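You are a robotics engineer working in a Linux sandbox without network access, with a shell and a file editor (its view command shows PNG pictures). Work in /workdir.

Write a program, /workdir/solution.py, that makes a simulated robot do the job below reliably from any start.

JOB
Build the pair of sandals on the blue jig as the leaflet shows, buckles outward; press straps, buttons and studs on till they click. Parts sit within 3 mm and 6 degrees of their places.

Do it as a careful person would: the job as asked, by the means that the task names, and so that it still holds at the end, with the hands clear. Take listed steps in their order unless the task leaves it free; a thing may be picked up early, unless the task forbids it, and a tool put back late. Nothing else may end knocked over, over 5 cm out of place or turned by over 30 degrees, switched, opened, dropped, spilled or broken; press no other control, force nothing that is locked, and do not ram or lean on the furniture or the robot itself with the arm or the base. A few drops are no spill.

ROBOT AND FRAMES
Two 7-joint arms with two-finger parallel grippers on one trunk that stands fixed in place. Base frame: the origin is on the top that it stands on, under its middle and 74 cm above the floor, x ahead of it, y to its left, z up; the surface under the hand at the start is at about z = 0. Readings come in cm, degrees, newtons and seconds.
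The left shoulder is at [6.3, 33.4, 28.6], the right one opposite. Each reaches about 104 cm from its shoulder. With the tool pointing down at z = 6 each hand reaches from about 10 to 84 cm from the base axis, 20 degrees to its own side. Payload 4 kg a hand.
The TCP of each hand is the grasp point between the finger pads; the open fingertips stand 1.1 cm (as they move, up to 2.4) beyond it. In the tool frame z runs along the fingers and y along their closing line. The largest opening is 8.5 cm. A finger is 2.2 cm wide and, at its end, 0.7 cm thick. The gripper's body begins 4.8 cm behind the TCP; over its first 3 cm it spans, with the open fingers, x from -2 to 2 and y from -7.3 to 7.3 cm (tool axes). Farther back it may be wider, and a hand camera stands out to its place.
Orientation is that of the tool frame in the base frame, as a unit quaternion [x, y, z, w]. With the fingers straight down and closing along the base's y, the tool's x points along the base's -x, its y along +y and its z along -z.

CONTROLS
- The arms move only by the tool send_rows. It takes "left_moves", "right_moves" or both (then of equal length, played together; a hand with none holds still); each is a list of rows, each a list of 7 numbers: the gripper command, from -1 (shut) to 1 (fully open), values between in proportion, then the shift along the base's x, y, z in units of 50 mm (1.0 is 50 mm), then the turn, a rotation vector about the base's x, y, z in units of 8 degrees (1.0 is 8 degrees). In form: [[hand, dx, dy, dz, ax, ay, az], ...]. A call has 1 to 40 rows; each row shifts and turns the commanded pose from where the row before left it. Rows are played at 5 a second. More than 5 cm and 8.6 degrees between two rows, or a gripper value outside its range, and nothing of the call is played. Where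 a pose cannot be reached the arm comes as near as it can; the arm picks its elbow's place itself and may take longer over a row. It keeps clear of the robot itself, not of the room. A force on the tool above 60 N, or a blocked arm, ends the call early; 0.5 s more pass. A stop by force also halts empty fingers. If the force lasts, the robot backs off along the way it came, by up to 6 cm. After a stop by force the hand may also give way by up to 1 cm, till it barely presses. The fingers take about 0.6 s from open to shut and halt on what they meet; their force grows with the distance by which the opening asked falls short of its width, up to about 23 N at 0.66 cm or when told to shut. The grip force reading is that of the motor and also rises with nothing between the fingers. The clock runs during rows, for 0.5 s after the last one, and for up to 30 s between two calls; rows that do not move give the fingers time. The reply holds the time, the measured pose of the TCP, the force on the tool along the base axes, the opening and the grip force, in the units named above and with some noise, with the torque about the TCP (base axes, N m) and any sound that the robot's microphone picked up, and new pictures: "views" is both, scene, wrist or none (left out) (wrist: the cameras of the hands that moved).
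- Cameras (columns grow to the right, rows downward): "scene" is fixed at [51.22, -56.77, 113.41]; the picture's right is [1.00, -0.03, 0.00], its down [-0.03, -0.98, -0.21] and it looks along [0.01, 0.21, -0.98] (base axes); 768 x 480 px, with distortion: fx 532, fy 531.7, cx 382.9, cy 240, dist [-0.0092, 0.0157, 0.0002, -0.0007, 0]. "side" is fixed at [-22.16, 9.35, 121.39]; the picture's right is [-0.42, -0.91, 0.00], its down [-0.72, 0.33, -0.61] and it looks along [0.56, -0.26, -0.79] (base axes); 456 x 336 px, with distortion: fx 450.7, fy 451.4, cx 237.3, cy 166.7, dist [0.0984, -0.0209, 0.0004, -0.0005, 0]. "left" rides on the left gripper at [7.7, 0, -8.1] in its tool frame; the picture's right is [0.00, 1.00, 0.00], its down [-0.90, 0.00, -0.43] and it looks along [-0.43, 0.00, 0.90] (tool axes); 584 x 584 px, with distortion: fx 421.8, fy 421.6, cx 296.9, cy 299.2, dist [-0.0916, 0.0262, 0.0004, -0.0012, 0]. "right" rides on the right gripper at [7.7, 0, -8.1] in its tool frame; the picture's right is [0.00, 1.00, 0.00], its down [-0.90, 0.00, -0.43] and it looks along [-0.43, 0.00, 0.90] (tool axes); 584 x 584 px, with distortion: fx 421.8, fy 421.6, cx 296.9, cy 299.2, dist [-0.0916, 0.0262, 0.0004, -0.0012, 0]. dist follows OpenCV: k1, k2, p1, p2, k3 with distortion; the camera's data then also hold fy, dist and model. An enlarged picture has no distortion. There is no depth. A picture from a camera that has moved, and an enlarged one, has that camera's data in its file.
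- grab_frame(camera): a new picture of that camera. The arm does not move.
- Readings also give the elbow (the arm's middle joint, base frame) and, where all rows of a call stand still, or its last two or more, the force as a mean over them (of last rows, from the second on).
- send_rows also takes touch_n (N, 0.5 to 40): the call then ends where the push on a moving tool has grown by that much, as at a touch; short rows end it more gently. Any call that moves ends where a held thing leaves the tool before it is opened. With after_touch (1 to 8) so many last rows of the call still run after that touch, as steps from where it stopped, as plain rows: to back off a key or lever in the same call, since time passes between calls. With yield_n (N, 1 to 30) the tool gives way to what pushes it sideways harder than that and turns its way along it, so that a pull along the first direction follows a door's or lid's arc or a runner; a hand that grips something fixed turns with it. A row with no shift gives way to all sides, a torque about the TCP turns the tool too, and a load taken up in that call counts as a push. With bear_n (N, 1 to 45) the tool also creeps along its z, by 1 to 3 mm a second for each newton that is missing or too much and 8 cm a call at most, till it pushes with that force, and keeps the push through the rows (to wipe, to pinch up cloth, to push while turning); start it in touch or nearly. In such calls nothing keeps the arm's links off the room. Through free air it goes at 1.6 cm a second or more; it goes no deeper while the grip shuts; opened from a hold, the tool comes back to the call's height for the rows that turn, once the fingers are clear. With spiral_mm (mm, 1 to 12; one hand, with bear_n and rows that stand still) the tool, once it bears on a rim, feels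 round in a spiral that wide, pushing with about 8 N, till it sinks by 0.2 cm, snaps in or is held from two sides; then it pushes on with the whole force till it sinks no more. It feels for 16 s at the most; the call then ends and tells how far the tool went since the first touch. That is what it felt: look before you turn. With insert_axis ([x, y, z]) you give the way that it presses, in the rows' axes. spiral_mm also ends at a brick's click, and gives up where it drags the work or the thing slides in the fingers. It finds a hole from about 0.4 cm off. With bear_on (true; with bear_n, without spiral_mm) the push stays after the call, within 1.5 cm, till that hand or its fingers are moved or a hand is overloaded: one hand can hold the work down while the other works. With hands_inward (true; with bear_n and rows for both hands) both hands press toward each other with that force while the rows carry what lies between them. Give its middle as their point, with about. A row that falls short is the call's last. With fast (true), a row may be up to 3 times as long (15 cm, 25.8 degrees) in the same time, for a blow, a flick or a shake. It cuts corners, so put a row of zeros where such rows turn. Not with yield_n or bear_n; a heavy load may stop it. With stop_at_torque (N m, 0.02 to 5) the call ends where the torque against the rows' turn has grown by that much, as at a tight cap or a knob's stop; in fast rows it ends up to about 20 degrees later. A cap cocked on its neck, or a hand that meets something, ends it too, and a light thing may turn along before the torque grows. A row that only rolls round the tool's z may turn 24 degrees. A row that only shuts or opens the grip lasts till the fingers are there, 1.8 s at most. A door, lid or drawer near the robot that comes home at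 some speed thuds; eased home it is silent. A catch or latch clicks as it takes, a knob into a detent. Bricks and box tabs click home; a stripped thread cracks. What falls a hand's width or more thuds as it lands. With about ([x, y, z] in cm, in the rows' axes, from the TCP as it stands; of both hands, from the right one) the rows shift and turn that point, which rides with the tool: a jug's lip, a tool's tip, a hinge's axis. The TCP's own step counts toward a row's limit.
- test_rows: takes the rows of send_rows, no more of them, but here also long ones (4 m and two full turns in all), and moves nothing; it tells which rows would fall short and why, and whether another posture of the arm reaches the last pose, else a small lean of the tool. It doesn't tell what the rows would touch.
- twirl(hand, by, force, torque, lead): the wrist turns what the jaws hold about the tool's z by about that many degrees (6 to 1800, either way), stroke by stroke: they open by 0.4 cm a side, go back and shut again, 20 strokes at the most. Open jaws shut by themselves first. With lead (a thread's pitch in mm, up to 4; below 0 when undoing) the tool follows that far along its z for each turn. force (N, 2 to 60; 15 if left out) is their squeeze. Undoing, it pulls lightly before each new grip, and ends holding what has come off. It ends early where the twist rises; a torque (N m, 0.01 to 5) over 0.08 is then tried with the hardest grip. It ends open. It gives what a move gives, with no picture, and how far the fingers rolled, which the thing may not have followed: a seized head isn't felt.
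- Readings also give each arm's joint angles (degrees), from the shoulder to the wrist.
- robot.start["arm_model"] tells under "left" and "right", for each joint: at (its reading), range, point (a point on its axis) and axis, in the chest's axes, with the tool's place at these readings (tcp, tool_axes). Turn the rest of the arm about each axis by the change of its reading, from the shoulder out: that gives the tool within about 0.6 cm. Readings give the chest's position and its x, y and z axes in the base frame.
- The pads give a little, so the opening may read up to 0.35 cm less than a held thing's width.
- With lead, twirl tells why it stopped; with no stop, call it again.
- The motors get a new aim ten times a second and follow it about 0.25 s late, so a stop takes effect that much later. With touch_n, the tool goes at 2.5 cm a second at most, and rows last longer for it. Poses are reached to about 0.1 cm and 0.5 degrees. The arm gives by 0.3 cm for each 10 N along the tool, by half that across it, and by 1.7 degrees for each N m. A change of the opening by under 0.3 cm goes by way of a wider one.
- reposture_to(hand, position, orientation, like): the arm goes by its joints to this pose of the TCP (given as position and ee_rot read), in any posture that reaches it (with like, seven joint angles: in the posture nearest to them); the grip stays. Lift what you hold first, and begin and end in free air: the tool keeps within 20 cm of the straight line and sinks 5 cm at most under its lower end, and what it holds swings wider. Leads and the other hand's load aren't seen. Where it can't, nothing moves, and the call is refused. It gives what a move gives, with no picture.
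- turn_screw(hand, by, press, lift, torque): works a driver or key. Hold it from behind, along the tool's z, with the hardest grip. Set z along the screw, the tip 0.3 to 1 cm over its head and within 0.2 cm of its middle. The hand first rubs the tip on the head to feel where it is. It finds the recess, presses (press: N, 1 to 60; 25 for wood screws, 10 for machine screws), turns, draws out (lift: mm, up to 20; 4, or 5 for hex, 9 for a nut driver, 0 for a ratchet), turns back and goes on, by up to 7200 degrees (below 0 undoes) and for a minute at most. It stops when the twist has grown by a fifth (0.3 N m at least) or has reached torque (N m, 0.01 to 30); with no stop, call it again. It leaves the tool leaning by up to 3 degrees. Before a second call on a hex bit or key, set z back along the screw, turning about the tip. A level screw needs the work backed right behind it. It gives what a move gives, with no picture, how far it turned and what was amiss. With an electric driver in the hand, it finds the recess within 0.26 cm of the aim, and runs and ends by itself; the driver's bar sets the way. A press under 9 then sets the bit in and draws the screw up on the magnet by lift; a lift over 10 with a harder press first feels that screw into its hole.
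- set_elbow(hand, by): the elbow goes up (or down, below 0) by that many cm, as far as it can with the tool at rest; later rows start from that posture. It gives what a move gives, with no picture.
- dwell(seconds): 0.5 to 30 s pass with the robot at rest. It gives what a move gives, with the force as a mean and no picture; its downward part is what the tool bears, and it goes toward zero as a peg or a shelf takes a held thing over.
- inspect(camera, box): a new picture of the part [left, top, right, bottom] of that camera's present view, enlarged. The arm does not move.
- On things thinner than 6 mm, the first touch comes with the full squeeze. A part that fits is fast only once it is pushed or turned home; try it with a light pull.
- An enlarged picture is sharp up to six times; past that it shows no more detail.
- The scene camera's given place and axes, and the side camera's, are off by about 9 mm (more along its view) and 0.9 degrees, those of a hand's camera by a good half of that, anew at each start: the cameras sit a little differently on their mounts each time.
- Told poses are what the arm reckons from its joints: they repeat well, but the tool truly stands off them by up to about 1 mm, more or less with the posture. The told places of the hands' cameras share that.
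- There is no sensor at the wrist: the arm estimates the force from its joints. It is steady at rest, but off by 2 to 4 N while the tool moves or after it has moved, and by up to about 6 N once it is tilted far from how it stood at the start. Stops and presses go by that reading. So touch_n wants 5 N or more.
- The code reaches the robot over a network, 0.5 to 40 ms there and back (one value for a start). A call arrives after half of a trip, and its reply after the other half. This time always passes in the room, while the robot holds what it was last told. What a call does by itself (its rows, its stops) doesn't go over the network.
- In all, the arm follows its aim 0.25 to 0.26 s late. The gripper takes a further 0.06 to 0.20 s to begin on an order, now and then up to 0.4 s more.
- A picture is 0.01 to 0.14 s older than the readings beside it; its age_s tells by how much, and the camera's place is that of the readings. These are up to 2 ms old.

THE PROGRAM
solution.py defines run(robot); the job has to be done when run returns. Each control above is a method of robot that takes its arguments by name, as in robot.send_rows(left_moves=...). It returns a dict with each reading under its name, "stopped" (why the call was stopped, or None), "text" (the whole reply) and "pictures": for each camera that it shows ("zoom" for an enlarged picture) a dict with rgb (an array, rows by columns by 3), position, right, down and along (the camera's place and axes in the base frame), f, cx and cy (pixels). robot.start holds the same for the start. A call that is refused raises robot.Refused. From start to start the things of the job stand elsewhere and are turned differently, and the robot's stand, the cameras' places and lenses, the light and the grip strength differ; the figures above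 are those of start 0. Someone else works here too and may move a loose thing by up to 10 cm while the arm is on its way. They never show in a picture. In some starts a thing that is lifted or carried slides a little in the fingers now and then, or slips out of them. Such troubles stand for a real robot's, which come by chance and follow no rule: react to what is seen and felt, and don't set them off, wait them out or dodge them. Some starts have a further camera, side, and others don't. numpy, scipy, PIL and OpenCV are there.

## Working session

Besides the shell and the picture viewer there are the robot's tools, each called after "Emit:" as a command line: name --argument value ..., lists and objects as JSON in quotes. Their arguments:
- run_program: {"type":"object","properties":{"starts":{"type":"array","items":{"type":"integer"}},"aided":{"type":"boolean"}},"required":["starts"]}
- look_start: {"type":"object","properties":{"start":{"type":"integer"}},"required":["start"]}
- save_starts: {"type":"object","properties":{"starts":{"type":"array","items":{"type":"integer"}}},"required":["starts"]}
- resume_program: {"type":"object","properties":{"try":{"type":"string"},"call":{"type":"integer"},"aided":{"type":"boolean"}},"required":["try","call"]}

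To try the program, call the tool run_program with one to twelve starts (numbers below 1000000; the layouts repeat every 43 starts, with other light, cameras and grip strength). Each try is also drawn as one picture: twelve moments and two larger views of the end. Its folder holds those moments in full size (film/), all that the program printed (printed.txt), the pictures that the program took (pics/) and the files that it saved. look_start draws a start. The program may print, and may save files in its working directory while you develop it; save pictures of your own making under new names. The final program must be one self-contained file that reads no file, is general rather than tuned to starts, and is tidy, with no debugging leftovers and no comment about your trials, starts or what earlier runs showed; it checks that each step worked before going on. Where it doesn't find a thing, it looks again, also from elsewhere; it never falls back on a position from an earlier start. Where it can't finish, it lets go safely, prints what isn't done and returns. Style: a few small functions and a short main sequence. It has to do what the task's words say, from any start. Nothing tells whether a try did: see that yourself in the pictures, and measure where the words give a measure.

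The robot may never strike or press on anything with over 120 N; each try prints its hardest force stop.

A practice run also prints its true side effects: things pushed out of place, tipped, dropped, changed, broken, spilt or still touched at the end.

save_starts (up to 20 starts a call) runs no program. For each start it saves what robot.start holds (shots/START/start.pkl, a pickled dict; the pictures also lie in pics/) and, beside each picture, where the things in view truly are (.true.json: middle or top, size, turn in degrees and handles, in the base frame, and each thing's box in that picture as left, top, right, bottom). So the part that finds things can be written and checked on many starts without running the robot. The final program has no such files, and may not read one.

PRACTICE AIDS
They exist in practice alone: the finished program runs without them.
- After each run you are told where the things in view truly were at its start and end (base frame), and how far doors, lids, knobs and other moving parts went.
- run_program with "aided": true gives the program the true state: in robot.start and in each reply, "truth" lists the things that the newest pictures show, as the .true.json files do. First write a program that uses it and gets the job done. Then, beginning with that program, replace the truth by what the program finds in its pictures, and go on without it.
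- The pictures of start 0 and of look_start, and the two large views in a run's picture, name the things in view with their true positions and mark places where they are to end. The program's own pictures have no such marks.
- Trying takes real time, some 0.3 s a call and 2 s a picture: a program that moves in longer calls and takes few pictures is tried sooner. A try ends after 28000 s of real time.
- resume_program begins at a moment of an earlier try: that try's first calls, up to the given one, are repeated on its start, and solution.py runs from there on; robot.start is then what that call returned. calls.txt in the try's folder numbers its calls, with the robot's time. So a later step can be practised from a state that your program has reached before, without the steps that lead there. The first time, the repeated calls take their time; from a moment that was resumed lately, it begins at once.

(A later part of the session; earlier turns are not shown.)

```bash
cd /workdir && cat src/g_work.py src/z_dev.py
```

```text
# ---------------------------------------------------------------- handling the parts

DITHER = 0.11 * np.array([[0, 0], [0, 0], [-1, 0], [1, 0], [0, 1], [0, -1], [-2, 0], [2, 0]])


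def level_axes(tool):
    """Axes with z up and y along the closing line."""
    return frame(turn=np.degrees(np.arctan2(-tool[0, 1], tool[1, 1])) * Z)


def check_load(bench, arm):
    """See how the part sits in the fingers, in case it has slid; returns the view."""
    held = Thing(arm.load.shape, arm.tool @ arm.load.pose)
    view = arm.picture(held.centre - 1.5 * Z, norm(held.shape.size) + 6)
    held.pose = view.tool @ arm.load.pose
    sight, axes, large = bench.sight(view, held), level_axes(view.tool), held.shape.size.max() > 4
    seen = fit(held, [sight], (0.3, 0.1, 0.15 * (slant(view.pose) > 45), 0, 0, 2), 0.3, axes)
    if arm.load.examined or lean(held.pose) > 10:
        held.support = sight.support(held) + 0.08
        slid = [fit(held, [sight], (0.4, 0.1, *large * np.array([0.1, 1, 1]) * ease, 1.5), 0.3 * ease, axes)
                for ease in (1, 3)]
        seen = best_of([held, seen, slid[0], replace(slid[1], support=slid[1].support - 0.08)], 1)[0]
    arm.load = Thing(held.shape, inv(view.tool) @ seen.pose, seen.support, examined=True)
    return view


def withdraw(reach):
    reach.arm.slide(raised(reach.arm.aim, reach.lift), reach.high)


def let_go(reach):
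    arm = reach.arm
    arm.load = None
    arm.open_to(max(arm.gap, reach.grip.width) + PLAY)
    withdraw(reach)
    arm.open_to(WIDE_OPEN)


def pick_up(bench, part, reach):
    """Look once more from just above the part, grip it and lift it."""
    arm, start = reach.arm, raised(reach.low, reach.lift)
    bench.balked.append(reach)
    bench.travel(arm, reach.joints)
    arm.opening = min(reach.grip.width + PLAY, WIDE_OPEN)
    rise = part.corners[:, 2].max() + 0.7 - lowest_tip(start, arm.opening)
    arm.slide(start + np.clip(rise / (reach.high - start)[2, 3], 0, 1) * (reach.high - start), touch_n=10)
    view = arm.picture(part.centre, norm(part.shape.size) + 2)
    seen = fit(part, [bench.sight(view, part)], (0.3, 0.3, 0.15, 0, 0, 20) if slant(view.pose) > 45 else ON_TABLE, 0.4)
    shows = seen.support > 0.55 * part.support
    if not (shows or bench.veil(part.centre, origin(view.pose))):
        let_go(reach)
        raise Setback(f'the {part.shape.name} is no longer where it was')
    low = (seen if shows else part).pose @ reach.hold
    if arm.slide(raised(low, reach.lift), low, pace=0.4, touch_n=10):
        if reach.grounded:
            arm.lower(0.3, 5)
            arm.ease_off()
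        arm.open_to(0)
    bench.loose.remove(part)
    if abs(arm.gap - reach.grip.width + 0.1) < 0.45 and not arm.empty:
        arm.load = Thing(part.shape, frame(origin(inv(arm.tool) @ low) * [1, 0, 1]) @ inv(reach.hold), part.support)
        if shows:
            check_load(bench, arm)
    leeway = 0.19 if part.shape in ARCHES and lean(part.pose) < 1 else 0.6      # a buckle on the other leg exceeds it
    if not arm.load or arm.load.support < 0.35 * part.support or abs((arm.load.pose @ reach.hold)[1, 3]) > leeway:
        bench.loose.append(part)
        let_go(reach)
        raise Setback(f'the fingers missed the {part.shape.name}')
    bench.balked.pop()
    withdraw(reach)


def lay_down(bench, reach):
    """Leave the held part on the table."""
    arm, part = reach.arm, Thing(reach.seat.shape, reach.seat.pose, 1.0, examined=True)
    bench.travel(arm, reach.joints)
    check_load(bench, arm)
    if not arm.slide(raised(part.pose @ inv(arm.load.pose), reach.lift), touch_n=10):
        bench.clutter = np.vstack([bench.clutter, part.centre])
        withdraw(reach)
        raise Setback(f'there is no room to lay the {part.shape.name} down')
    arm.lower(reach.lift + 0.6, 6)
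    let_go(reach)
    bench.loose.append(part)


def aim_at(bench, arm, seat):
    """Measure the held part and what it goes on, both in one picture."""
    view = check_load(bench, arm)
    base, held = seat.base.thing, Thing(seat.shape, view.tool @ arm.load.pose)
    seen = fit(base, [bench.sight(view, base, held)], (0.3, 0.3, 0 if base.shape in ARCHES else 0.1, 0, 0, 1), 0.45)
    return (seen if seen.support > 0.4 else base).pose @ seat.offset


def insert(arm, seat, home):
    """Lower the held part into its seat, and press it home if it went in. True if it is seated."""
    clicks = arm.clicks

    def seated(leeway=0.15):
        return arm.clicks > clicks if seat.clicks else (arm.tool - home)[2, 3] < leeway

    arm.slide(raised(home, seat.entry + 0.35), pace=0.4, touch_n=10)
    arm.lower(seat.entry + 0.4, 7)
    if not seated() and (arm.tool - home)[2, 3] < seat.entry - 0.22:
        arm.press(seated, 16 if seat.clicks else 10)
    return seated(0.28)


def lies_home(bench, arm, part):
    """Whether a part that was just let go of is seen to lie fully down in its seat."""
    views = [arm.picture(part.centre, norm(part.shape.size) + 4)]
    views.append(close_view(bench, part, *views))
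    seen = fit_both(part, [bench.sight(view, part) for view in views], (0.3, 0.3, 0.3, 3, 3, 10), 0.5)
    return seen.support > 0.25 and (seen.support < 0.5 or (seen.corners - part.corners)[:, 2].max() < 0.38)


def mount(bench, reach):
    """Put the held part into its seat, aiming afresh and a little aside after each miss."""
    arm, seat = reach.arm, reach.seat
    spin = inv(seat.pose) @ reach.low @ inv(reach.hold)
    axes = level_axes(reach.low)[:3, :2]
    hover = frame(axes @ [0, 1.6 * (seat.shape in FOOTBEDS)] + (seat.entry + 0.8) * Z)
    bench.travel(arm, reach.joints)
    check_load(bench, arm)
    part = Thing(seat.shape, seat.pose @ spin, 1.0, examined=True)
    for dither in DITHER:
        if arm.load.support < 0.35 or not arm.slide(hover @ part.pose @ inv(arm.load.pose), touch_n=10):
            break
        pose = aim_at(bench, arm, seat) @ spin
        part.pose = raised(pose, (part.pose - pose)[2, 3])
        home = frame(axes @ dither) @ pose @ inv(arm.load.pose)
        if insert(arm, seat, home):
            let_go(reach)
            bench.loose.append(part)
            if not (seat.clicks or lies_home(bench, arm, part)):
                raise Setback(f'the {seat.shape.name} does not lie as it should')
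            seat.thing = part
            bench.mounted.append(bench.loose.pop())
            bench.unmounted.remove(part.shape)
            return
        arm.slide(raised(home, seat.entry + 0.5), pace=0.5)
    withdraw(reach)
    raise Setback(f'the {seat.shape.name} does not go in as it is held')


def free_hand(bench, pick, seat):
    """After a setback, lay aside what the hand still holds, or note where it fell."""
    arm = pick.arm
    for _ in range(3):
        if arm.load and not arm.empty:
            grasp = replace(pick, hold=inv(arm.load.pose), joints=arm.joints)
            with suppress(Setback):
                if put := best_stop(bench, arm.load, [grasp], seat)[2]:
                    lay_down(bench, put)
    if arm.load:
        part, arm.load, start = arm.load, None, arm.aim
        if not arm.empty:
            arm.lower(start[2, 3], 7)
        part.pose = arm.tool @ part.pose
        bench.loose.append(Thing(part.shape, raised(part.pose, -underside(part)), 1.0, examined=True))
        arm.open_to(WIDE_OPEN)
        arm.slide(start)


def carry(bench, part, seat):
    """Mount a part, or make that easier: bring it to a handier spot, or else clear its neighbour away."""
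    pick, put = plan_carry(bench, part, seat)
    if pick is None and len(bench.loose) > 1:
        others = [thing for thing in bench.loose if thing is not part]
        neighbour = min(others, key=lambda thing: room_around(balls_of(part), [thing]))
        if room_around(balls_of(part), [neighbour]) < 5 and (neighbour := examine(bench, neighbour)):
            part, seat, (pick, put) = neighbour, None, plan_carry(bench, neighbour)
    bench.tightest = TIGHTEST if pick else max(bench.tightest - 0.3, -0.95)
    if pick is None:
        raise Setback(f'neither hand can get at the {part.shape.name}')
    try:
        pick_up(bench, part, pick)
        (mount if put.seat is seat else lay_down)(bench, put)
    except Setback:
        bench.upset.add(part.shape)
        free_hand(bench, pick, seat)
        raise


def press_again(bench, part):
    """Press on a mounted part with the fingertips, in case it is the one that was heard to pop."""
    grip = Grip((0, -0.5, 5.2), 0, 4.1, 0) if part.shape in HEEL_STRAPS else Grip(part.shape.size[2] * Z, 0, 0, 0)
    reaches = [reach_for(bench, arm, part, grip, hold, 1.5, bench.mounted)
               for arm, hold in product(bench.arms, holds(part, grip))]
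    for reach in sorted(filter(None, reaches), key=lambda reach: reach.cost)[:1]:
        arm, clicks = reach.arm, bench.clicks
        bench.travel(arm, reach.joints)
        arm.open_to(grip.width)
        if arm.slide(raised(reach.low, 1), touch_n=10):
            arm.lower(1.2, 7)
            arm.press(lambda: bench.clicks > clicks, 14)
        withdraw(reach)
        arm.open_to(WIDE_OPEN)


# ---------------------------------------------------------------- the job

def seats_of(jig, side):
    """The seats of the left (0) or right (1) sandal, in the leaflet's order."""
    def at(x, y, z):
        return frame((x if side else -x, y, z))

    sole = Seat(SOLES[side], Seat(JIG, None, jig.pose, thing=jig), at(6.15, 0.33, 1.0), 1.1)
    middle = Seat(MIDDLE_STRAPS[side], sole, at(0.042, -0.685, 0.6), 1.1, 1.1, True)
    toe = Seat(TOE_STRAPS[side], sole, at(0.008, 4.106, 0.6), 1.1, 1.1, True)
    return [sole,
            Seat(CUSHION, sole, at(*POCKET[:2], 1.1), 0.6, 0.6),
            Seat(FOOTBEDS[side], sole, at(0, 0, 1.7), 0.6),
            Seat(HEEL_STRAPS[side], sole, at(-0.022, -5.082, 0.6), 1.1, 1.1, True),
            middle, toe,
            Seat(LARGE_FLOWER, toe, at(0, 0, 4.53), 1.67),
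            Seat(SMALL_FLOWER, toe, at(0, 0, 5.03), 1.17),
            Seat(BUTTONS[side], toe, at(0, 0, 5.56), 0.64, clicks=True),
            Seat(STUDS[side], middle, at(0, 0, 6.04), 0.66, clicks=True)]


def do_step(bench, seats):
    """Fill the like seats of both sandals, beginning afresh after each setback."""
    for _ in range(20):
        part = locate(bench, [seat.shape for seat in seats if seat.thing is None])
        vacant = [seat for seat in seats if seat.thing is None and seat.shape is part.shape]
        try:
            carry(bench, part, min(vacant, key=lambda seat: norm(origin(seat.pose) - part.centre)))
        except Setback as setback:
            print(f'Setback: {setback}.')
        if all(seat.thing for seat in seats):
            return
    raise Setback('a step failed again and again')


def make_fast(bench, seats):
    """See to it that as many joints have clicked as there are straps, buttons and studs in place."""
    parts = [seat.thing for seat in seats if seat.clicks and seat.thing]
    for part in 2 * parts[::-1]:
        if bench.clicks < len(parts):
            with suppress(Setback):
                press_again(bench, part)
    return bench.clicks >= len(parts)


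def run(robot):
    bench, steps = Bench(robot), []
    try:
        get_to_know(bench)
        steps = list(zip(seats_of(bench.jig, 0), seats_of(bench.jig, 1)))
        for seats in steps:
            do_step(bench, seats)
            fast = make_fast(bench, sum(steps, ()))
        print('Both sandals are built.' if fast else 'Not done: a joint came apart and did not click again.')
    except Setback as setback:
        missing = ', '.join(seat.shape.name for seat in sum(steps, ()) if seat.thing is None)
        print(f'Not done, since {setback}. Still to be mounted: {missing or "all parts"}.')
    for arm in bench.arms:
        with suppress(Setback):
            bench.park(arm)
# ---- dev
import pickle, time, traceback, re
np.set_printoptions(precision=2, suppress=True, linewidth=200)
LOG=[]; T0=time.time(); NPIC=[0]
def ps(T):
    return '%s %s'%(origin(T).round(2),Rotation.from_matrix(T[:3,:3]).as_euler('ZYX',degrees=True)[::-1].round(1))
class Rec:
    def __init__(s,robot):
        s.r=robot; s.start=robot.start; s.Refused=robot.Refused; s.t=0; s.n=0
    def __getattr__(s,name):
        def call(**kw):
            s.n+=1
            try: r=getattr(s.r,name)(**kw)
            except s.Refused as e:
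                LOG.append((name,kw,str(e))); print('  REFUSED',name,str(e)[:150],np.round(kw.get('like',0))); raise
            q={k:v for k,v in r.items() if k!='pictures'}
            q['pictures']={c:dict(p,rgb=cv2.imencode('.jpg',p['rgb'],[1,97,cv2.IMWRITE_JPEG_SAMPLING_FACTOR,cv2.IMWRITE_JPEG_SAMPLING_FACTOR_444])[1]) for c,p in (r.get('pictures') or {}).items()}
            LOG.append((name,kw,q)); s.t=r.get('time',s.t)
            if name=='inspect': NPIC[0]+=1
            elif name in('send_rows','reposture_to'):
                h=kw.get('hand') or ('left' if 'left_moves' in kw else 'right')
                extra=[l for l in r['text'].split('\n') if l and not l.startswith(('left_','right_','time','chest','truth','left joints','right joints','head pan','stops so far'))]
                print('   #%d t%.0f %s %s p%s F%s gap %.2f'%(s.n,s.t,name[:4],h[0],np.array(r[h+'_position']),np.array(r[h+'_contact_force']).round(0),r[h+'_finger_gap']),np.round(r[h+'_joint angles']).astype(int) if name[0]=='r' else '',re.sub(r'stopped in row \d+ .\w+ hand.: the force on the tool changed.*got','TOUCH',' '.join(extra))[:200])
            return r
        return call
VIEWS=[]; FITS=[]
def pk(t): return (t.shape.name,t.pose.copy(),float(t.support))
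_vi=View.__init__
def _v(s,picture,arm=None):
    _vi(s,picture,arm); s.n=len(LOG)
    if arm: VIEWS.append(dict(n=s.n,arm=arm.name,gap=arm.gap,gains=s.gains))
View.__init__=_v
_si=Sight.__init__
def _s(s,view,colour,others=(),*a,**k): _si(s,view,colour,others,*a,**k); s.others=[pk(t) for t in others if t not in POLE]
Sight.__init__=_s
_fit=fit
def fit(thing,sights,slack,reach,axes=np.eye(4)):
    out=_fit(thing,sights,slack,reach,axes); who=__import__('sys')._getframe(1).f_code.co_name
    if who not in('<listcomp>','<genexpr>','recognise','recognise_fallen','fit_both','check_load'):
        FITS.append(dict(who=who,a=pk(thing),b=pk(out),sights=[(s.view.n,s.others) for s in sights],slack=slack,reach=reach,axes=axes,n=sights[-1].view.n))
        print('  fit #%d %s %s %s %.2f'%(sights[-1].view.n,who,thing.shape.name,ps(inv(thing.pose)@out.pose),out.support))
    return out
_recognise=recognise
def recognise(sight,*a,**k):
    who=__import__('sys')._getframe(1).f_code.co_name
    for t in _recognise(sight,*a,**k):
        FITS.append(dict(who='recognise',a=pk(t),b=pk(t),sights=[(sight.view.n,sight.others)],n=sight.view.n))
        yield t
SNAP=[]
def snap(tag,**k):
    b=BENCH; SNAP.append(dict(tag=tag,n=len(LOG),fix=[t.pose for t in b.fixtures[4:]],loose=[pk(t)+(t.examined,) for t in b.loose],mounted=[pk(t) for t in b.mounted],clutter=b.clutter,cloth=b.cloth,balked=[],replies=[{k:v for k,v in a.reply.items() if k!='pictures'} for a in b.arms],**k))
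def logfit(who,a,b,sights):
    FITS.extend(dict(who=who,a=pk(a),b=pk(b),sights=[(s.view.n,s.others) for s in sights[:i+1]],n=sights[i].view.n) for i in range(len(sights)))
_mo=make_out
def make_out(bench,sights,guess):
    c=time.process_time(); t=_mo(bench,sights,guess); logfit('make_out',guess,t,sights)
    print('  see #%d #%d %s (%.2f) -> %s %s %.2f cpu %.1f'%(sights[0].view.n,sights[1].view.n,guess.shape.name,guess.support,t.shape.name,ps(t.pose),t.support,time.process_time()-c)); return t
_su=shows_underside
def shows_underside(bench,t):
    u=_su(bench,t); T=[x['tilt'] for x in LOG[-1][2].get('truth') or [] if 'tilt' in x and norm(np.array(x.get('centre',[0,0,99]))-t.centre)<1]
    print('  FLIP #%d'%len(LOG),t.shape.name,u,T,'WRONG' if T and (T[0]>90)!=u else ''); return u
_fb=fit_both
def fit_both(thing,sights,*a):
    t=_fb(thing,sights,*a)
    if __import__('sys')._getframe(1).f_code.co_name=='lies_home':
        logfit('lies_home',thing,t,sights); print('  HOME #%d %s %s dz %.2f sup %.2f'%(sights[1].view.n,t.shape.name,ps(inv(thing.pose)@t.pose),(t.corners-thing.corners)[:,2].max(),t.support))
    return t
_cl=check_load
def check_load(bench,arm):
    a=arm.load; v=_cl(bench,arm); A,B=(replace(t,pose=v.tool@t.pose) for t in (a,arm.load)); ax=level_axes(v.tool)[:3,:3]
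    FITS.append(dict(who='check_load',a=pk(A),b=pk(B),sights=[(v.n,[pk(t) for t in bench.things()])],n=v.n))
    print('  load #%d %s %s %.2f'%(v.n,(B.centre-A.centre)@ax,(turn_of(B.pose@inv(A.pose))@ax).round(1),B.support)); return v
_pc=plan_carry
def plan_carry(bench,part,seat=None):
    snap('plan',part=bench.loose.index(part),seat=seat and seat.pose); c=time.process_time(); pick,put=_pc(bench,part,seat)
    if time.time()-T0>LIMIT: raise TimeoutError
    if pick is None:
        print('NOPLAN',part.shape.name,ps(part.pose)); NOPLAN.append(1)
        if len(NOPLAN)>2: NOPLAN.clear(); raise KeyError
        return pick,put
    print('PLAN',part.shape.name,ps(part.pose),round(part.support,2),pick.arm.name,'tilt',round(slant(pick.low)),'cost',round(pick.cost),round(put.cost),'home' if put.seat is seat else 'RELAY '+ps(put.seat.pose),'cpu %.1f'%(time.process_time()-c)); return pick,put
_in=insert
def insert(arm,seat,home):
    n=len(LOG); ok=_in(arm,seat,home); T=[l[2] for l in LOG[n:]]; h=arm.name
    print('  INS',seat.shape.name,'OK' if ok else 'MISS','#%d'%n,(np.array(T[0][h+'_position'])-origin(home))@level_axes(home)[:3,:2],' '.join('%.2f/%.0f%s'%(r[h+'_position'][2]-home[2,3],r[h+'_contact_force'][2],'<%s>'%r['heard'] if r.get('heard') else '') for r in T[1:])); return ok
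_pa=press_again
def press_again(bench,part): print('! PRESS AGAIN',part.shape.name); _pa(bench,part)
NOPLAN=[]; LIMIT=3300; SEEN=[]; DROP=0.15; SEED=1
_pu=pick_up
PEND=[]
def drop(arm,rng):
    print('! DROP',arm.load.shape.name); load=arm.load; arm.load=None; a=arm.aim
    t=frame(origin(a),rng.uniform(0,20)*heading(rng.uniform(0,360)))@frame(-origin(a))@a
    if (q:=arm.posture(t)) is not None and BENCH.clearance(arm,q)>2.5: arm.slide(t)
    arm.open_to(arm.gap+1.5); arm.load=load; arm.open_to(0)
def pick_up(bench,part,reach):
    PEND.clear(); _pu(bench,part,reach); arm=reach.arm; key=(part.shape.name,len(bench.mounted))
    if 'truth' in bench.robot.start and key not in SEEN:
        SEEN.append(key); rng=np.random.default_rng([len(SEEN),int(abs(bench.jig.centre[1])*100),SEED])
        if rng.random()<DROP*(0.6 if part.shape.rims is not None else 1):
            f=rng.uniform(-.3,1.1)
            if f<0: drop(arm,rng)
            PEND.append((min(f,1),rng))
_gl=Arm.glide
def _g(arm,joints):
    if PEND and arm.load:
        f,rng=PEND.pop(); _gl(arm,arm.joints+f*(joints-arm.joints)); drop(arm,rng)
    return _gl(arm,joints)
Arm.glide=_g
_ds=do_step
def do_step(bench,seats):
    seats=[s for s in seats if s.base.thing]
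    try: seats and _ds(bench,seats)
    except (Setback,KeyError) as e: print('Not done (dev):',[s.shape.name for s in seats if not s.thing],e)
_bi=Bench.__init__
def _b(s,robot):
    global BENCH; _bi(s,robot); BENCH=s
Bench.__init__=_b
_run=run
def run(robot):
    rec=Rec(robot); import sys; out=sys.stdout
    if type(robot).__name__!='Replay': sys.stdout=open('log.txt','w',buffering=1)
    try: _run(rec)
    except Exception: traceback.print_exc(file=__import__('sys').stdout)
    finally:
        if type(robot).__name__!='Replay':
            pickle.dump((robot.start,LOG),open('log.pkl','wb'))
        pickle.dump(SNAP,open('snap.pkl','wb'))
        pickle.dump((VIEWS,FITS,{a.name:a.mount for a in BENCH.arms}),open('fits.pkl','wb'))
        if type(robot).__name__!='Replay':
            sys.stdout=out; print(''.join([l for l in open('log.txt') if l.startswith(('Not','Trace','Setb','Both')) and 'slipped' not in l][-4:]),end='')
        print('END sim %.0f real %.0f cpu %.0f pics %d'%(rec.t,time.time()-T0,time.process_time(),NPIC[0]))
```

```bash
cd /workdir && cat t75.py rp.py sn.py t43.py why.py mc.py; ls; ls runs 2>/dev/null | tail -30
```

```text
from rp import *
from reach import truth
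seen=set(); COL={'strap stud':'amber','flower button':'amber','heel cushion':'amber','small flower':'purple','footbed':'teal','strap':'pink'}
R={}
for d in sorted(glob.glob('runs/0[12][05678]_*'))[::-1]:
    s=int(d[14:])
    if s in seen or not os.path.exists(d+'/fits.pkl'): continue
    seen.add(s); r=Run(d[5:]); ns=sorted(r.V)[:8]
    for t in truth(s):
        k=next((k for k in COL if t['name'].endswith(k)),None)
        if not k or 'heel strap' in t['name']: continue
        p=np.array(t['centre'])+([0,0,1.2 if 'toe' in t['name'] else 2.4] if k=='strap' else 0); best=None
        for n in ns[1:]:
            v=r.view(n); u=v.project(p+circle(.7 if k=='small flower' else .4,0*Z,8))
            if ((u>5)&(u<v.rgb.shape[0]-5)).all():
                c=np.median(sample(v.rgb,u),0); h=cv2.cvtColor(c[None,None].astype('f'),cv2.COLOR_RGB2HSV)[0,0]; ch=np.median(sample(v.channel(COL[k]),u))
                if best is None or (ch,h[1])>(best[0],best[2][1]): best=(ch,s,h,v.gains)
        if best: R.setdefault(k,[]).append(best)
for k,v in R.items():
    print(k,'hue',np.percentile([x[2][0] for x in v],[0,5,50,95,100]).round()); print('   ',['%.2f s%d %s %s'%x for x in sorted(v,key=lambda x:x[0])[:4]])
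import os,pickle,glob,cv2,numpy as np,io,contextlib
import solution as S
from solution import *
from mont import mont
class Stop(BaseException): pass
class Replay:
    replay=1
    class Refused(Exception): pass
    def __init__(s,name,upto=1e9):
        s.start,s.log=pickle.load(open(glob.glob(f'runs/{name}/log.pkl')[0],'rb')); s.i=0; s.upto=upto; s.png=sorted(glob.glob(f'runs/{name}/pics/*zoom.png'),key=lambda f:int(f.split('/')[-1].split('_')[0]))
    def __getattr__(s,name):
        def call(**kw):
            if s.i>=min(len(s.log),s.upto): raise Stop
            n,k,r=s.log[s.i]; s.i+=1
            if n!=name: print('DIVERGED at',s.i,n,name); raise Stop
            if isinstance(r,str): raise s.Refused(r)
            return dict(r,pictures={c:dict(p,rgb=cv2.imread(s.png.pop(0))[...,::-1].copy() if s.png else cv2.imdecode(p['rgb'],1)) for c,p in r['pictures'].items()})
        return call
def replay(name,upto=1e9,quiet=True):
    S.NPIC[0]=0
    with contextlib.redirect_stdout(io.StringIO()) if quiet else contextlib.nullcontext():
        try: S.run(Replay(name,upto))
        except Stop: pass
def img(v): return np.clip(v.rgb[...,::-1]*255,0,255).astype(np.uint8).copy()
def draw(im,v,th,col=(0,255,0),label=None,others=()):
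    for u in v.project(Sight(v,th.shape.colour,others).contour(th)[0]): cv2.circle(im,tuple(np.round(u).astype(int).tolist()),0 if v.scale(th.centre)<25 else 1,col,-1)
    if label: cv2.putText(im,label,tuple((v.project(th.centre)+[-20,-10]).astype(int).tolist()),0,.4,(0,255,255))
    return im
def truth(s):
    import reach; return reach.truth(s)

from types import SimpleNamespace as NS
NAME={s.name:s for s in PARTS+[JIG]+[v for v in vars(S).values() if isinstance(v,Shape)]}
def up(t): return Thing(NAME[t[0]],t[1],t[2])
class Run:
    def __init__(s,name):
        s.dir=glob.glob(f'runs/{name}')[0]; s.start,s.log=pickle.load(open(s.dir+'/log.pkl','rb')); V,s.fits,s.mounts=pickle.load(open(s.dir+'/fits.pkl','rb')); s.V={v['n']:v for v in V}
        s.off={h:np.array(s.start[h+'_position'])-origin(View(s.start['pictures'][h]).tool) for h in s.mounts}
        if os.path.exists(s.dir+'/m2.pkl'): s.mounts=pickle.load(open(s.dir+'/m2.pkl','rb'))
    def view(s,n):
        v=s.V[n]; p=s.log[n-1][2]['pictures']['zoom']
        w=View(dict(p,rgb=cv2.imdecode(p['rgb'],1)),NS(name=v['arm'],gap=v['gap'],gains=v['gains'],mount=s.mounts[v['arm']],offset=s.off[v['arm']])); w.n=n; return w
    def sights(s,f): return [Sight(s.view(n),NAME[f['a'][0]].colour,[up(t) for t in o if t[0] in NAME]) for n,o in f['sights']]
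    def show(s,n,prior=False,crop=1):
        v=s.view(n); im=img(v); k=0
        for f in s.fits:
            if f['n']!=n: continue
            si=s.sights(f)[-1]
            for th,col in ((f['a'],(0,0,255)),(f['b'],[(0,255,0),(255,0,0)][k%2]))[not prior:]:
                for u in v.project(si.contour(up(th))[0]): cv2.circle(im,tuple(np.round(u).astype(int).tolist()),1,col,-1)
            k+=1; cv2.putText(im,'%s %s %.2f'%(f['who'],f['b'][0],f['b'][2]),(60,20*k),0,.65,(0,255,255),2)
        cv2.putText(im,str(n),(2,20),0,.65,(0,255,255),2)
        return im
if __name__=='__main__':
    import sys
    r=Run(sys.argv[1]); ns=list(map(int,sys.argv[2:])); mont([r.show(n,True) for n in ns],'v/m.png',min(len(ns),4),400 if len(ns)>2 else 584)
from rp import *
def restore(name,k=-1,n=None):
    d='runs/'+name.replace('_','_start'); SN=pickle.load(open(d+'/snap.pkl','rb')); s=SN[k] if n is None else [x for x in SN if x['n']>=n][0]
    class R: Refused=KeyError; start=pickle.load(open(d+'/log.pkl','rb'))[0]
    b=Bench(R); b.fixtures+=[Thing(sh,p) for sh,p in zip((WALL,WALL,LEAFLET),s['fix'])]
    b.loose=[replace(up(t),examined=t[3]) for t in s['loose']]; b.mounted=[up(t) for t in s['mounted']]; b.jig=b.mounted[0]; b.clutter=s['clutter']; b.balked=s['balked']; b.cloth=s.get('cloth',b.cloth)
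    for a,r in zip(b.arms,s['replies']): a.reply=r
    part=b.loose[s['part']]; seats=seats_of(b.jig,0)+seats_of(b.jig,1)
    for st in seats:
        if st.base.thing: st.thing=next((t for t in b.mounted if t.shape is st.shape and norm(origin(t.pose-st.pose))<1.5),None)
    seat=min((x for x in seats if x.shape is part.shape and x.base.thing),key=lambda x:norm(origin(x.pose-s['seat'])))
    return b,part,seat
from sn import *
from why import why,parts_of
CASES=(('016_28',[2.56,-44.48,2]),('016_24',[92.63,-35.08,2]),('016_23',[18.96,-40.77,2]),('016_28',[0.75,24.3,2]),('016_9',[-4.57,25.5,2]),('016_24',[59.8,32,1]),('016_9',[15.26,-10.16,1]),('016_2',[103.6,-37.4,1]),('016_14',[32.89,28.91,1]),('016_20',[40.48,-19.5,1]))
def case(name,pt):
    SN=pickle.load(open('runs/'+name.replace('_','_start')+'/snap.pkl','rb'))
    k=min(range(len(SN)),key=lambda i:norm(SN[i]['loose'][SN[i]['part']][1][:2,3]-pt[:2]))
    b,part,seat=restore(name,k)
    for a in b.arms: b.choose_berth(a)
    return b,part,seat
if __name__=='__main__':
  for c in CASES[:5]:
    b,part,seat=case(*c); why(b,part); print([ps(inv(b.jig.pose)@f.pose) for f in b.fixtures[4:6]])
  st=b.robot.start; print([j for j in st['arm_model']['left']['range']])
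from mc import *
def parts_of(b,arm,q,gap=WIDE_OPEN,load=None,ignore=()):
    tool,links=arm.skeleton(q); hand=hand_points(round(gap,1)); hand=np.c_[apply(tool,hand[:,:3]),hand[:,3]]
    if load: hand=np.vstack([hand,balls_of(Thing(load.shape,tool@load.pose))])
    balls=np.vstack([hand,links[12:]]); o=b.other(arm); idle=o.skeleton(o.parked)[1]
    r=[(room_around(hand,[t]),'h-'+t.shape.name) for t in b.fixtures]+[(room_around(links[12:],[t]),'l-'+t.shape.name) for t in b.fixtures]+[(room_around(balls+[0,0,.3,0],[t]),t.shape.name) for t in b.things(*ignore)]
    r+=[((cdist(balls[:,:3],idle[:,:3])-idle[:,3]-balls[:,3:]).min(),'idle'),(cdist(hand[:,:3],links[:12,:3]).min()-5.5,'self'),(balls[balls[:,3]>.5,2].min()-.8,'table')]
    return '%.1f %s'%min(r)
def why(b,part):
    print(part.shape.name,ps(part.pose)); out=[]
    for arm in b.arms:
      for grip in part.shape.grips:
        for hold in holds(part,grip):
            low=part.pose@hold; q=arm.posture(low)
            if q is not None: out.append('%s g%d t%d %s%s'%(arm.name[0],grip.angle,slant(low)+.5,parts_of(b,arm,q,grip.width+PLAY,ignore=[part]),' OK' if reach_for(b,arm,part,grip,hold,1.8,[part]) else ''))
    out.sort(key=lambda s:-float(s.split()[3])); print('  ',len(out),'; '.join(out[:8]))
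_r=Bench.route
def route(b,arm,goal):
    try: return _r(b,arm,goal)
    except Setback:
        print('ROUTE',arm.name,arm.joints.round(),parts_of(b,arm,arm.joints,arm.gap,arm.load),goal.round(),parts_of(b,arm,goal,arm.gap,arm.load),[a.berth for a in b.arms]); print('   ',[parts_of(b,arm,q,arm.gap,arm.load) for q in np.linspace(arm.joints,goal,8)]); raise
if "R" in sys.argv: Bench.route=route; sys.argv.remove("R")
_l=Bench.look
def look(b,point,width,distance,dislike,arms=None):
    try: return _l(b,point,width,distance,dislike,arms)
    except Setback: print('LOOK',point,width,distance,[a.name for a in arms or []]); raise
Bench.look=look
if __name__=='__main__':
    for a in sys.argv[1:]:
        if ':' in a: k,n=a.split(':'); why(*play(int(k),n)[:2])
        else: play(int(a))
from sim import *
from types import SimpleNamespace as NS
import cProfile
B={s:bench_of(s) for s in range(30)}
sh=np.array([[6,33],[6,-33]])
STR=[*HEEL_STRAPS,*ARCHES]
def setq(a,q):
    T=a.skeleton(q)[0]; a.reply=dict(a.reply); a.reply.update({a.name+'_joint angles':q*a.signs,a.name+'_position':origin(T),a.name+'_ee_rot':Rotation.from_matrix(T[:3,:3]).as_quat()}); a.aim=T
Arm.swing=Arm.glide=lambda a,q,h=1: setq(a,q) or True
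Arm.slide=lambda a,*g,**k: True
Arm.picture=lambda a,p,w: NS(arm=a,tool=a.tool,pose=a.tool@a.mount)
def free(b,t,gap=1.0):
    P=balls_of(t); P[:,2]=.5
    return (room_around(P,b.things(t))>gap and room_around(P,b.fixtures[:1])>1.5 and room_around(P,b.fixtures[4:])>3 and cdist(P[:,:2],sh).min()>6.5 and 9<cdist([t.centre[:2]],sh).min()<89
       and apply(inv(b.jig.pose),t.centre)[1]>-30)
def make(k):
    rng=np.random.default_rng(k); b=bench_of(k%30)
    st=[t for t in b.loose if t.shape in STR]
    if k>=30:
      for t,i in zip(st,rng.permutation(6)):
        c=t.centre*[1,1,0]; t.shape=STR[i]; t.pose=frame(c,rng.uniform(0,360)*Z)@frame(-t.shape.centre*[1,1,0])
    for shp in dict.fromkeys(PARTS):
        for _ in range((2 if shp in(CUSHION,LARGE_FLOWER,SMALL_FLOWER) else 1)-sum(t.shape is shp for t in b.loose)):
            while True:
                t=Thing(shp,b.jig.pose@frame((rng.uniform(5,39),rng.uniform(-28,24),0),rng.uniform(0,360)*Z),1)
                if free(b,t,2): b.loose.append(t); break
    for t in b.loose:
        if t.shape.period<=60: t.pose=t.pose@frame(turn=rng.uniform(0,60)*Z)
    if k>=60:
      for t in rng.choice(b.loose,6,replace=False):
        old=t.pose
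        for _ in range(50):
            t.pose=frame(rng.uniform(3,10)*heading(rng.uniform(0,360))-old[2,3]*Z)@old@frame(turn=rng.uniform(-15,15)*Z)
            if free(b,t,.7): break
        else: t.pose=old
    return b
def play(k,stop=None):
    b=make(k); out=[]; t0=time.process_time()
    try:
        fx=b.fixtures; b.fixtures=fx[:4]; survey_views(b); b.fixtures=fx
        for a in b.arms: b.choose_berth(a)
        for a in b.arms: jig_views(b,a)
    except Setback as e: out.append('KNOW '+str(e)); b.fixtures=fx
    for seats in zip(seats_of(b.jig,0),seats_of(b.jig,1)):
        for seat in seats:
            part=min([t for t in b.loose if t.shape is seat.shape],key=lambda t:norm(t.centre-origin(seat.pose))); nm=part.shape.name; t1=time.process_time(); ev=[]; put=None
            if nm==stop: return b,part,seat
            for hop in range(4):
                try:
                    v=close_view(b,part); close_view(b,part,v)
                    pick,put=S._pc(b,part,seat)
                    if pick is None: raise Setback('neither')
                    a=pick.arm
                    try: b.travel(a,pick.joints)
                    except Setback: b.balked.append(pick); raise
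                    a.reply[a.name+'_finger_gap']=pick.grip.width; a.load=Thing(part.shape,inv(pick.hold)); b.loose.remove(part)
                    try: b.travel(a,put.joints)
                    finally: a.load=None; b.loose.append(part); a.reply[a.name+'_finger_gap']=8.5
                    if put.seat is not seat or pick.cost+put.cost>650: ev.append('%s%s t%d c%d+%d'%('' if put.seat is seat else 'R:',a.name[0],slant(pick.low)+.5,pick.cost,put.cost))
                    if put.seat is seat: break
                    part.pose=put.seat.pose
                except Setback as e:
                    ev.append(str(e)[:26])
                    if 'neither' in str(e) or 'look' in str(e): ev.append('FAIL %s'%part.centre[:2].round()); break
            else: ev.append('FAIL')
            if time.process_time()-t1>12: ev.append('%ds'%(time.process_time()-t1))
            if ev and (VERB or len(ev)>1): out.append(''.join(w[:3] for w in nm.split())+' '+','.join(ev))
            b.loose.remove(part); seat.thing=Thing(seat.shape,seat.pose); b.mounted.append(seat.thing)
    if out: print(k,'%ds'%(time.process_time()-t0),'; '.join(out),flush=True)
VERB=len(sys.argv)>3
if __name__=='__main__':
  for k in range(int(sys.argv[1]),int(sys.argv[2])): play(k)
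a.txt
b.txt
build.sh
cal20.pkl
core.py
dbg.pkl
ds.pkl
ds3.pkl
e1.py
e10.py
e11.py
e2.py
e3.py
e4.py
e5.py
e6.py
e7.py
e8.py
e9.py
ed.py
ev.py
exp.py
ins.pkl
jigs.pkl
lg.sh
lib0.py
mc.py
mc.txt
miss.py
mont.py
o1.txt
o2.txt
off.py
p1.py
p2.py
pics
reach.py
ref.py
ref2.py
ref3.py
round.pkl
routes0.pkl
routes15.pkl
rp.py
runs
sh2.py
shots
sim.py
slips.pkl
sn.py
solution.py
src
src_012
src_015
src_016
src_018
start0
stats.py
t1.py
t10.py
t11.py
t12.py
t13.py
t14.py
t15.py
t16.py
t17.py
t18.py
t19.py
t2.py
t20.py
t21.py
t22.py
t23.py
t24.py
t25.py
t26.py
t27.py
t28.py
t29.py
t3.py
t30.py
t31.py
t32.py
t33.py
t34.py
t35.py
t4.py
t40.py
t41.py
t42.py
t43.py
t44.py
t45.py
t46.py
t47.py
t48.py
t49.py
t5.py
t50.py
t51.py
t52.py
t53.py
t54.py
t55.py
t56.py
t57.py
t58.py
t59.py
t6.py
t60.py
t61.py
t62.py
t63.py
t64.py
t65.py
t66.py
t67.py
t68.py
t69.py
t7.py
t70.py
t71.py
t72.py
t73.py
t74.py
t75.py
t8.py
t9.py
top.pkl
v
why.py
z_exp.py
017_start26
017_start28
017_start5
018_start1
018_start10
018_start11
018_start12
018_start13
018_start14
018_start2
018_start21
018_start26
018_start4
018_start5
018_start8
019_start11
019_start13
020_start11
020_start17
020_start18
020_start19
020_start2
020_start22
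020_start23
020_start24
020_start25
020_start28
020_start29
020_start7
021_start28
```

```bash
cd /workdir && cp -r src src_020 && cat reach.py | head -30; cat sim.py; ls runs | tr '\n' ' '; grep -n 'inspect\|see #\|fit #' runs/020_start18/log.txt | head -20; python3 t75.py
```

```text
import json,pickle,glob,numpy as np
from scipy.spatial.transform import Rotation as Rot
def truth(s):
    th={}
    for f in sorted(glob.glob(f'shots/{s}/pics/*.true.json'))[::-1]:
        for t in json.load(open(f))['things']: th.setdefault((t['name'],tuple(t['centre'])),t)
    return list(th.values())
def fk(m,q):
    R=np.eye(3);t=np.zeros(3);pts=[];axes=[]
    for a,p,ax,x in zip(m['at'],m['point'],m['axis'],q):
        p=R@np.array(p)+t; ax=R@np.array(ax); ax/=np.linalg.norm(ax);pts.append(p);axes.append(ax)
        r=Rot.from_rotvec(ax*np.radians(x-a)).as_matrix(); R=r@R; t=r@(t-p)+p
    return R@np.array(m['tcp'])+t,R@np.array(m['tool_axes']).T,np.array(pts),np.array(axes)
if __name__=='__main__':
  for s in range(30):
    out=[]
    for t in truth(s):
        c=np.array(t['centre'][:2]); dl=np.linalg.norm(c-[6,33]); dr=np.linalg.norm(c-[6,-33])
        if not(26<dl<70 or 26<dr<70): out.append('%s %d/%d'%(t['name'],dl,dr))
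        if np.linalg.norm(c)<18: out.append('POLE %s %s'%(t['name'],c))
        if min(dl,dr)<18: out.append('BASE %s %d/%d'%(t['name'],dl,dr))
    print(s,'; '.join(out))
  d=pickle.load(open('shots/0/start.pkl','rb'))
  np.set_printoptions(precision=2,suppress=True)
  for h in('left','right'):
    p,R,pts,ax=fk(d['arm_model'][h],[0]*7);print(p,R.tolist(),np.c_[pts,ax],sep='\n')
"""kinematic stand-in for the robot: renders the models, to shake out plain bugs and test the planner"""
import sys,time,pickle,json
import solution as S
from solution import *
from reach import truth
J=pickle.load(open('jigs.pkl','rb'))
NAME={s.name:s for s in PARTS}
def parts(s):
    out=[]
    for t in truth(s):
        n=t['name'].replace('sandal ','').replace('flower button','yellow button').replace('strap stud','yellow stud'); sh=NAME[n]
        T=frame([*t['centre'][:2],sh.levels[0]],t['yaw']*Z) if 'yaw' in t else None
        if T is None: T=frame([*t['centre'][:2],sh.levels[0]],[v for k,v in t.items() if 'turn' in k][0]*Z)
        c=sh.centre*[1,1,0]+(0 if sh.buckle is None else .14*np.sign(sh.buckle[0])*X)
        out.append(Thing(sh,T@frame(-c),1))
    return out
def bench_of(s):
    class R: Refused=KeyError; start=pickle.load(open(f'shots/{s}/start.pkl','rb'))
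    b=Bench(R); b.jig=Thing(JIG,frame([*J[s][:2],0],J[s][2]*Z)); b.mounted=[b.jig]; F=b.jig.pose
    b.fixtures+=[Thing(WALL,F@frame(45.5*Y)),Thing(WALL,F@frame(turn=-90*Z)@frame(45.5*Y)),Thing(LEAFLET,F@frame([-8+s*7%21,18.8+s*3%7,0.2],62*X))]
    b.loose=parts(s); return b
if __name__=='__main__':
  for s in map(int,sys.argv[1:]):
    b=bench_of(s); out=[]; t0=time.time()
    for seats in zip(seats_of(b.jig,0),seats_of(b.jig,1)):
        for seat in seats:
            c=[t for t in b.loose if t.shape is seat.shape]
            if c:
                part=min(c,key=lambda t:norm(t.centre-origin(seat.pose))); nm=''.join(w[:2] for w in part.shape.name.split()); t=time.time()
                try:
                    pick,put=S._pc(b,part,seat); st=put.seat
                    if st.base is None or pick.cost+put.cost>330: out.append('%s %s t%d c%d+%d%s'%(nm,pick.arm.name[0],slant(pick.low)+.5,pick.cost,put.cost,'' if st.base else ' RELAY'))
                except Setback: out.append(nm+' FAIL %s'%part.centre[:2])
                if time.time()-t>8: out[-1:]=[''.join(out[-1:])+' (%ds)'%(time.time()-t)]
                b.loose.remove(part)
            seat.thing=Thing(seat.shape,seat.pose); b.mounted.append(seat.thing)
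    print(s,'%ds'%(time.time()-t0),'; '.join(out),flush=True)
003_start2 004_start20 005_start20 006_start20 007_start0 008_start0 008_start23 009_start0 009_start28 009_start9 010_start0 010_start28 010_start9 011_start20 012_start0 012_start1 012_start3 012_start4 012_start6 012_start7 013_start4 014_start4 015_start0 015_start3 015_start6 015_start7 016_start14 016_start15 016_start16 016_start2 016_start20 016_start23 016_start24 016_start26 016_start27 016_start28 016_start6 016_start9 017_start1 017_start12 017_start14 017_start2 017_start21 017_start26 017_start28 017_start5 018_start1 018_start10 018_start11 018_start12 018_start13 018_start14 018_start2 018_start21 018_start26 018_start4 018_start5 018_start8 019_start11 019_start13 020_start11 020_start17 020_start18 020_start19 020_start2 020_start22 020_start23 020_start24 020_start25 020_start28 020_start29 020_start7 021_start28 3:  fit #4 fit_jig jig [ 0.1   0.11 -0.78] [-0.  0. -0.] 0.99
4:  fit #4 fit_jig jig [ 0.  0. -0.] [-0.  0. -0.] 0.99
5:  fit #4 fit_jig jig [ 0.01 -0.04 -0.54] [0.  0.  0.2] 0.06
6:  fit #4 fit_jig jig [ 0.06 -0.   -0.17] [ 0.5  1.5 -0.4] 0.08
7:  fit #4 fit_jig jig [-0.1  -0.16 -0.78] [ 0.   0.  -0.1] 0.24
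8:  fit #4 fit_jig jig [-0.    0.03 -0.  ] [0.2 0.  0. ] 0.26
9:  fit #4 fit_jig jig [ 0.12  0.04 -0.36] [ 0.  -0.   0.2] 0.07
10:  fit #4 fit_jig jig [-0.   -0.05  0.04] [-0.  -0.4  0.5] 0.09
11:  fit #4 fit_jig jig [ 0.1   0.11 -0.78] [-0.  0. -0.] 0.99
12:  fit #4 fit_jig jig [ 0.  0. -0.] [-0.  0. -0.] 0.99
13:  fit #4 find_jig jig [ 0.06 -0.05 -0.  ] [-0.  0. -0.] 0.35
26:  fit #18 fit_jig jig [ 0.24  0.2  -0.84] [0. 0. 0.] 0.98
27:  fit #18 fit_jig jig [ 0.   -0.   -0.01] [ 0.1 -0.   0. ] 0.98
28:  fit #20 fit_jig jig [ 0.09  0.6  -0.73] [ 0.  -0.   0.1] 0.99
29:  fit #20 fit_jig jig [ 0. -0.  0.] [ 0.1 -0.  -0. ] 0.99
30:  fit #22 fit_jig jig [ 0.79  0.21 -0.82] [0.  0.  0.1] 0.99
31:  fit #22 fit_jig jig [ 0.   -0.01  0.  ] [ 0.1  0.  -0. ] 0.98
32:  fit #24 fit_jig jig [ 0.39 -0.33 -0.66] [ 0.  -0.   0.1] 0.98
33:  fit #24 fit_jig jig [ 0. -0.  0.] [ 0. -0. -0.] 0.98
34:  fit #26 fit_jig jig [ 0.62  0.12 -0.94] [ 0.  -0.   0.1] 0.99
footbed hue [176. 177. 178. 180. 181.]
    ['0.64 s18 [180.81   0.43   0.98] [1.04 0.98 0.99]', '0.68 s26 [180.19   0.45   0.86] [0.99 0.99 1.02]', '0.68 s4 [179.67   0.46   0.87] [1.01 0.98 1.01]', '0.70 s19 [179.99   0.47   0.94] [1.03 0.99 0.98]']
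heel cushion hue [29. 31. 38. 45. 51.]
    ['0.33 s24 [42.56  0.26  1.  ] [1.02 0.98 1.  ]', '0.37 s28 [46.91  0.28  0.88] [1.01 0.96 1.03]', '0.44 s11 [43.32  0.32  0.96] [0.96 0.98 1.06]', '0.48 s8 [39.87  0.35  0.89] [0.97 0.97 1.06]']
small flower hue [268. 269. 271. 277. 309.]
    ['0.00 s18 [308.8    0.24   1.02] [1.04 0.98 0.99]', '0.47 s6 [280.52   0.34   0.98] [1.05 0.96 0.99]', '0.47 s26 [276.59   0.34   0.98] [0.99 0.99 1.02]', '0.50 s19 [280.7    0.35   0.98] [1.03 0.99 0.98]']
strap hue [326. 332. 335. 337. 339.]
    ['0.58 s26 [334.14   0.4    0.94] [0.99 0.99 1.02]', '0.61 s24 [333.85   0.42   1.01] [1.02 0.98 1.  ]', '0.64 s26 [332.22   0.44   0.94] [0.99 0.99 1.02]', '0.69 s2 [336.29   0.46   0.86] [0.97 0.97 1.07]']
flower button hue [41. 46. 50. 55. 57.]
    ['0.60 s28 [53.51  0.41  0.88] [1.01 0.96 1.03]', '0.64 s17 [53.38  0.44  0.99] [0.99 0.96 1.05]', '0.78 s24 [53.68  0.51  0.99] [1.02 0.98 1.  ]', '0.88 s18 [54.09  0.57  1.03] [1.04 0.98 0.99]']
strap stud hue [48. 48. 53. 58. 59.]
    ['0.50 s26 [55.17  0.36  0.97] [0.99 0.99 1.02]', '0.55 s24 [55.27  0.38  1.  ] [1.02 0.98 1.  ]', '0.61 s4 [51.42  0.42  1.01] [1.01 0.98 1.01]', '0.62 s11 [59.23  0.42  0.96] [0.96 0.98 1.06]']
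```

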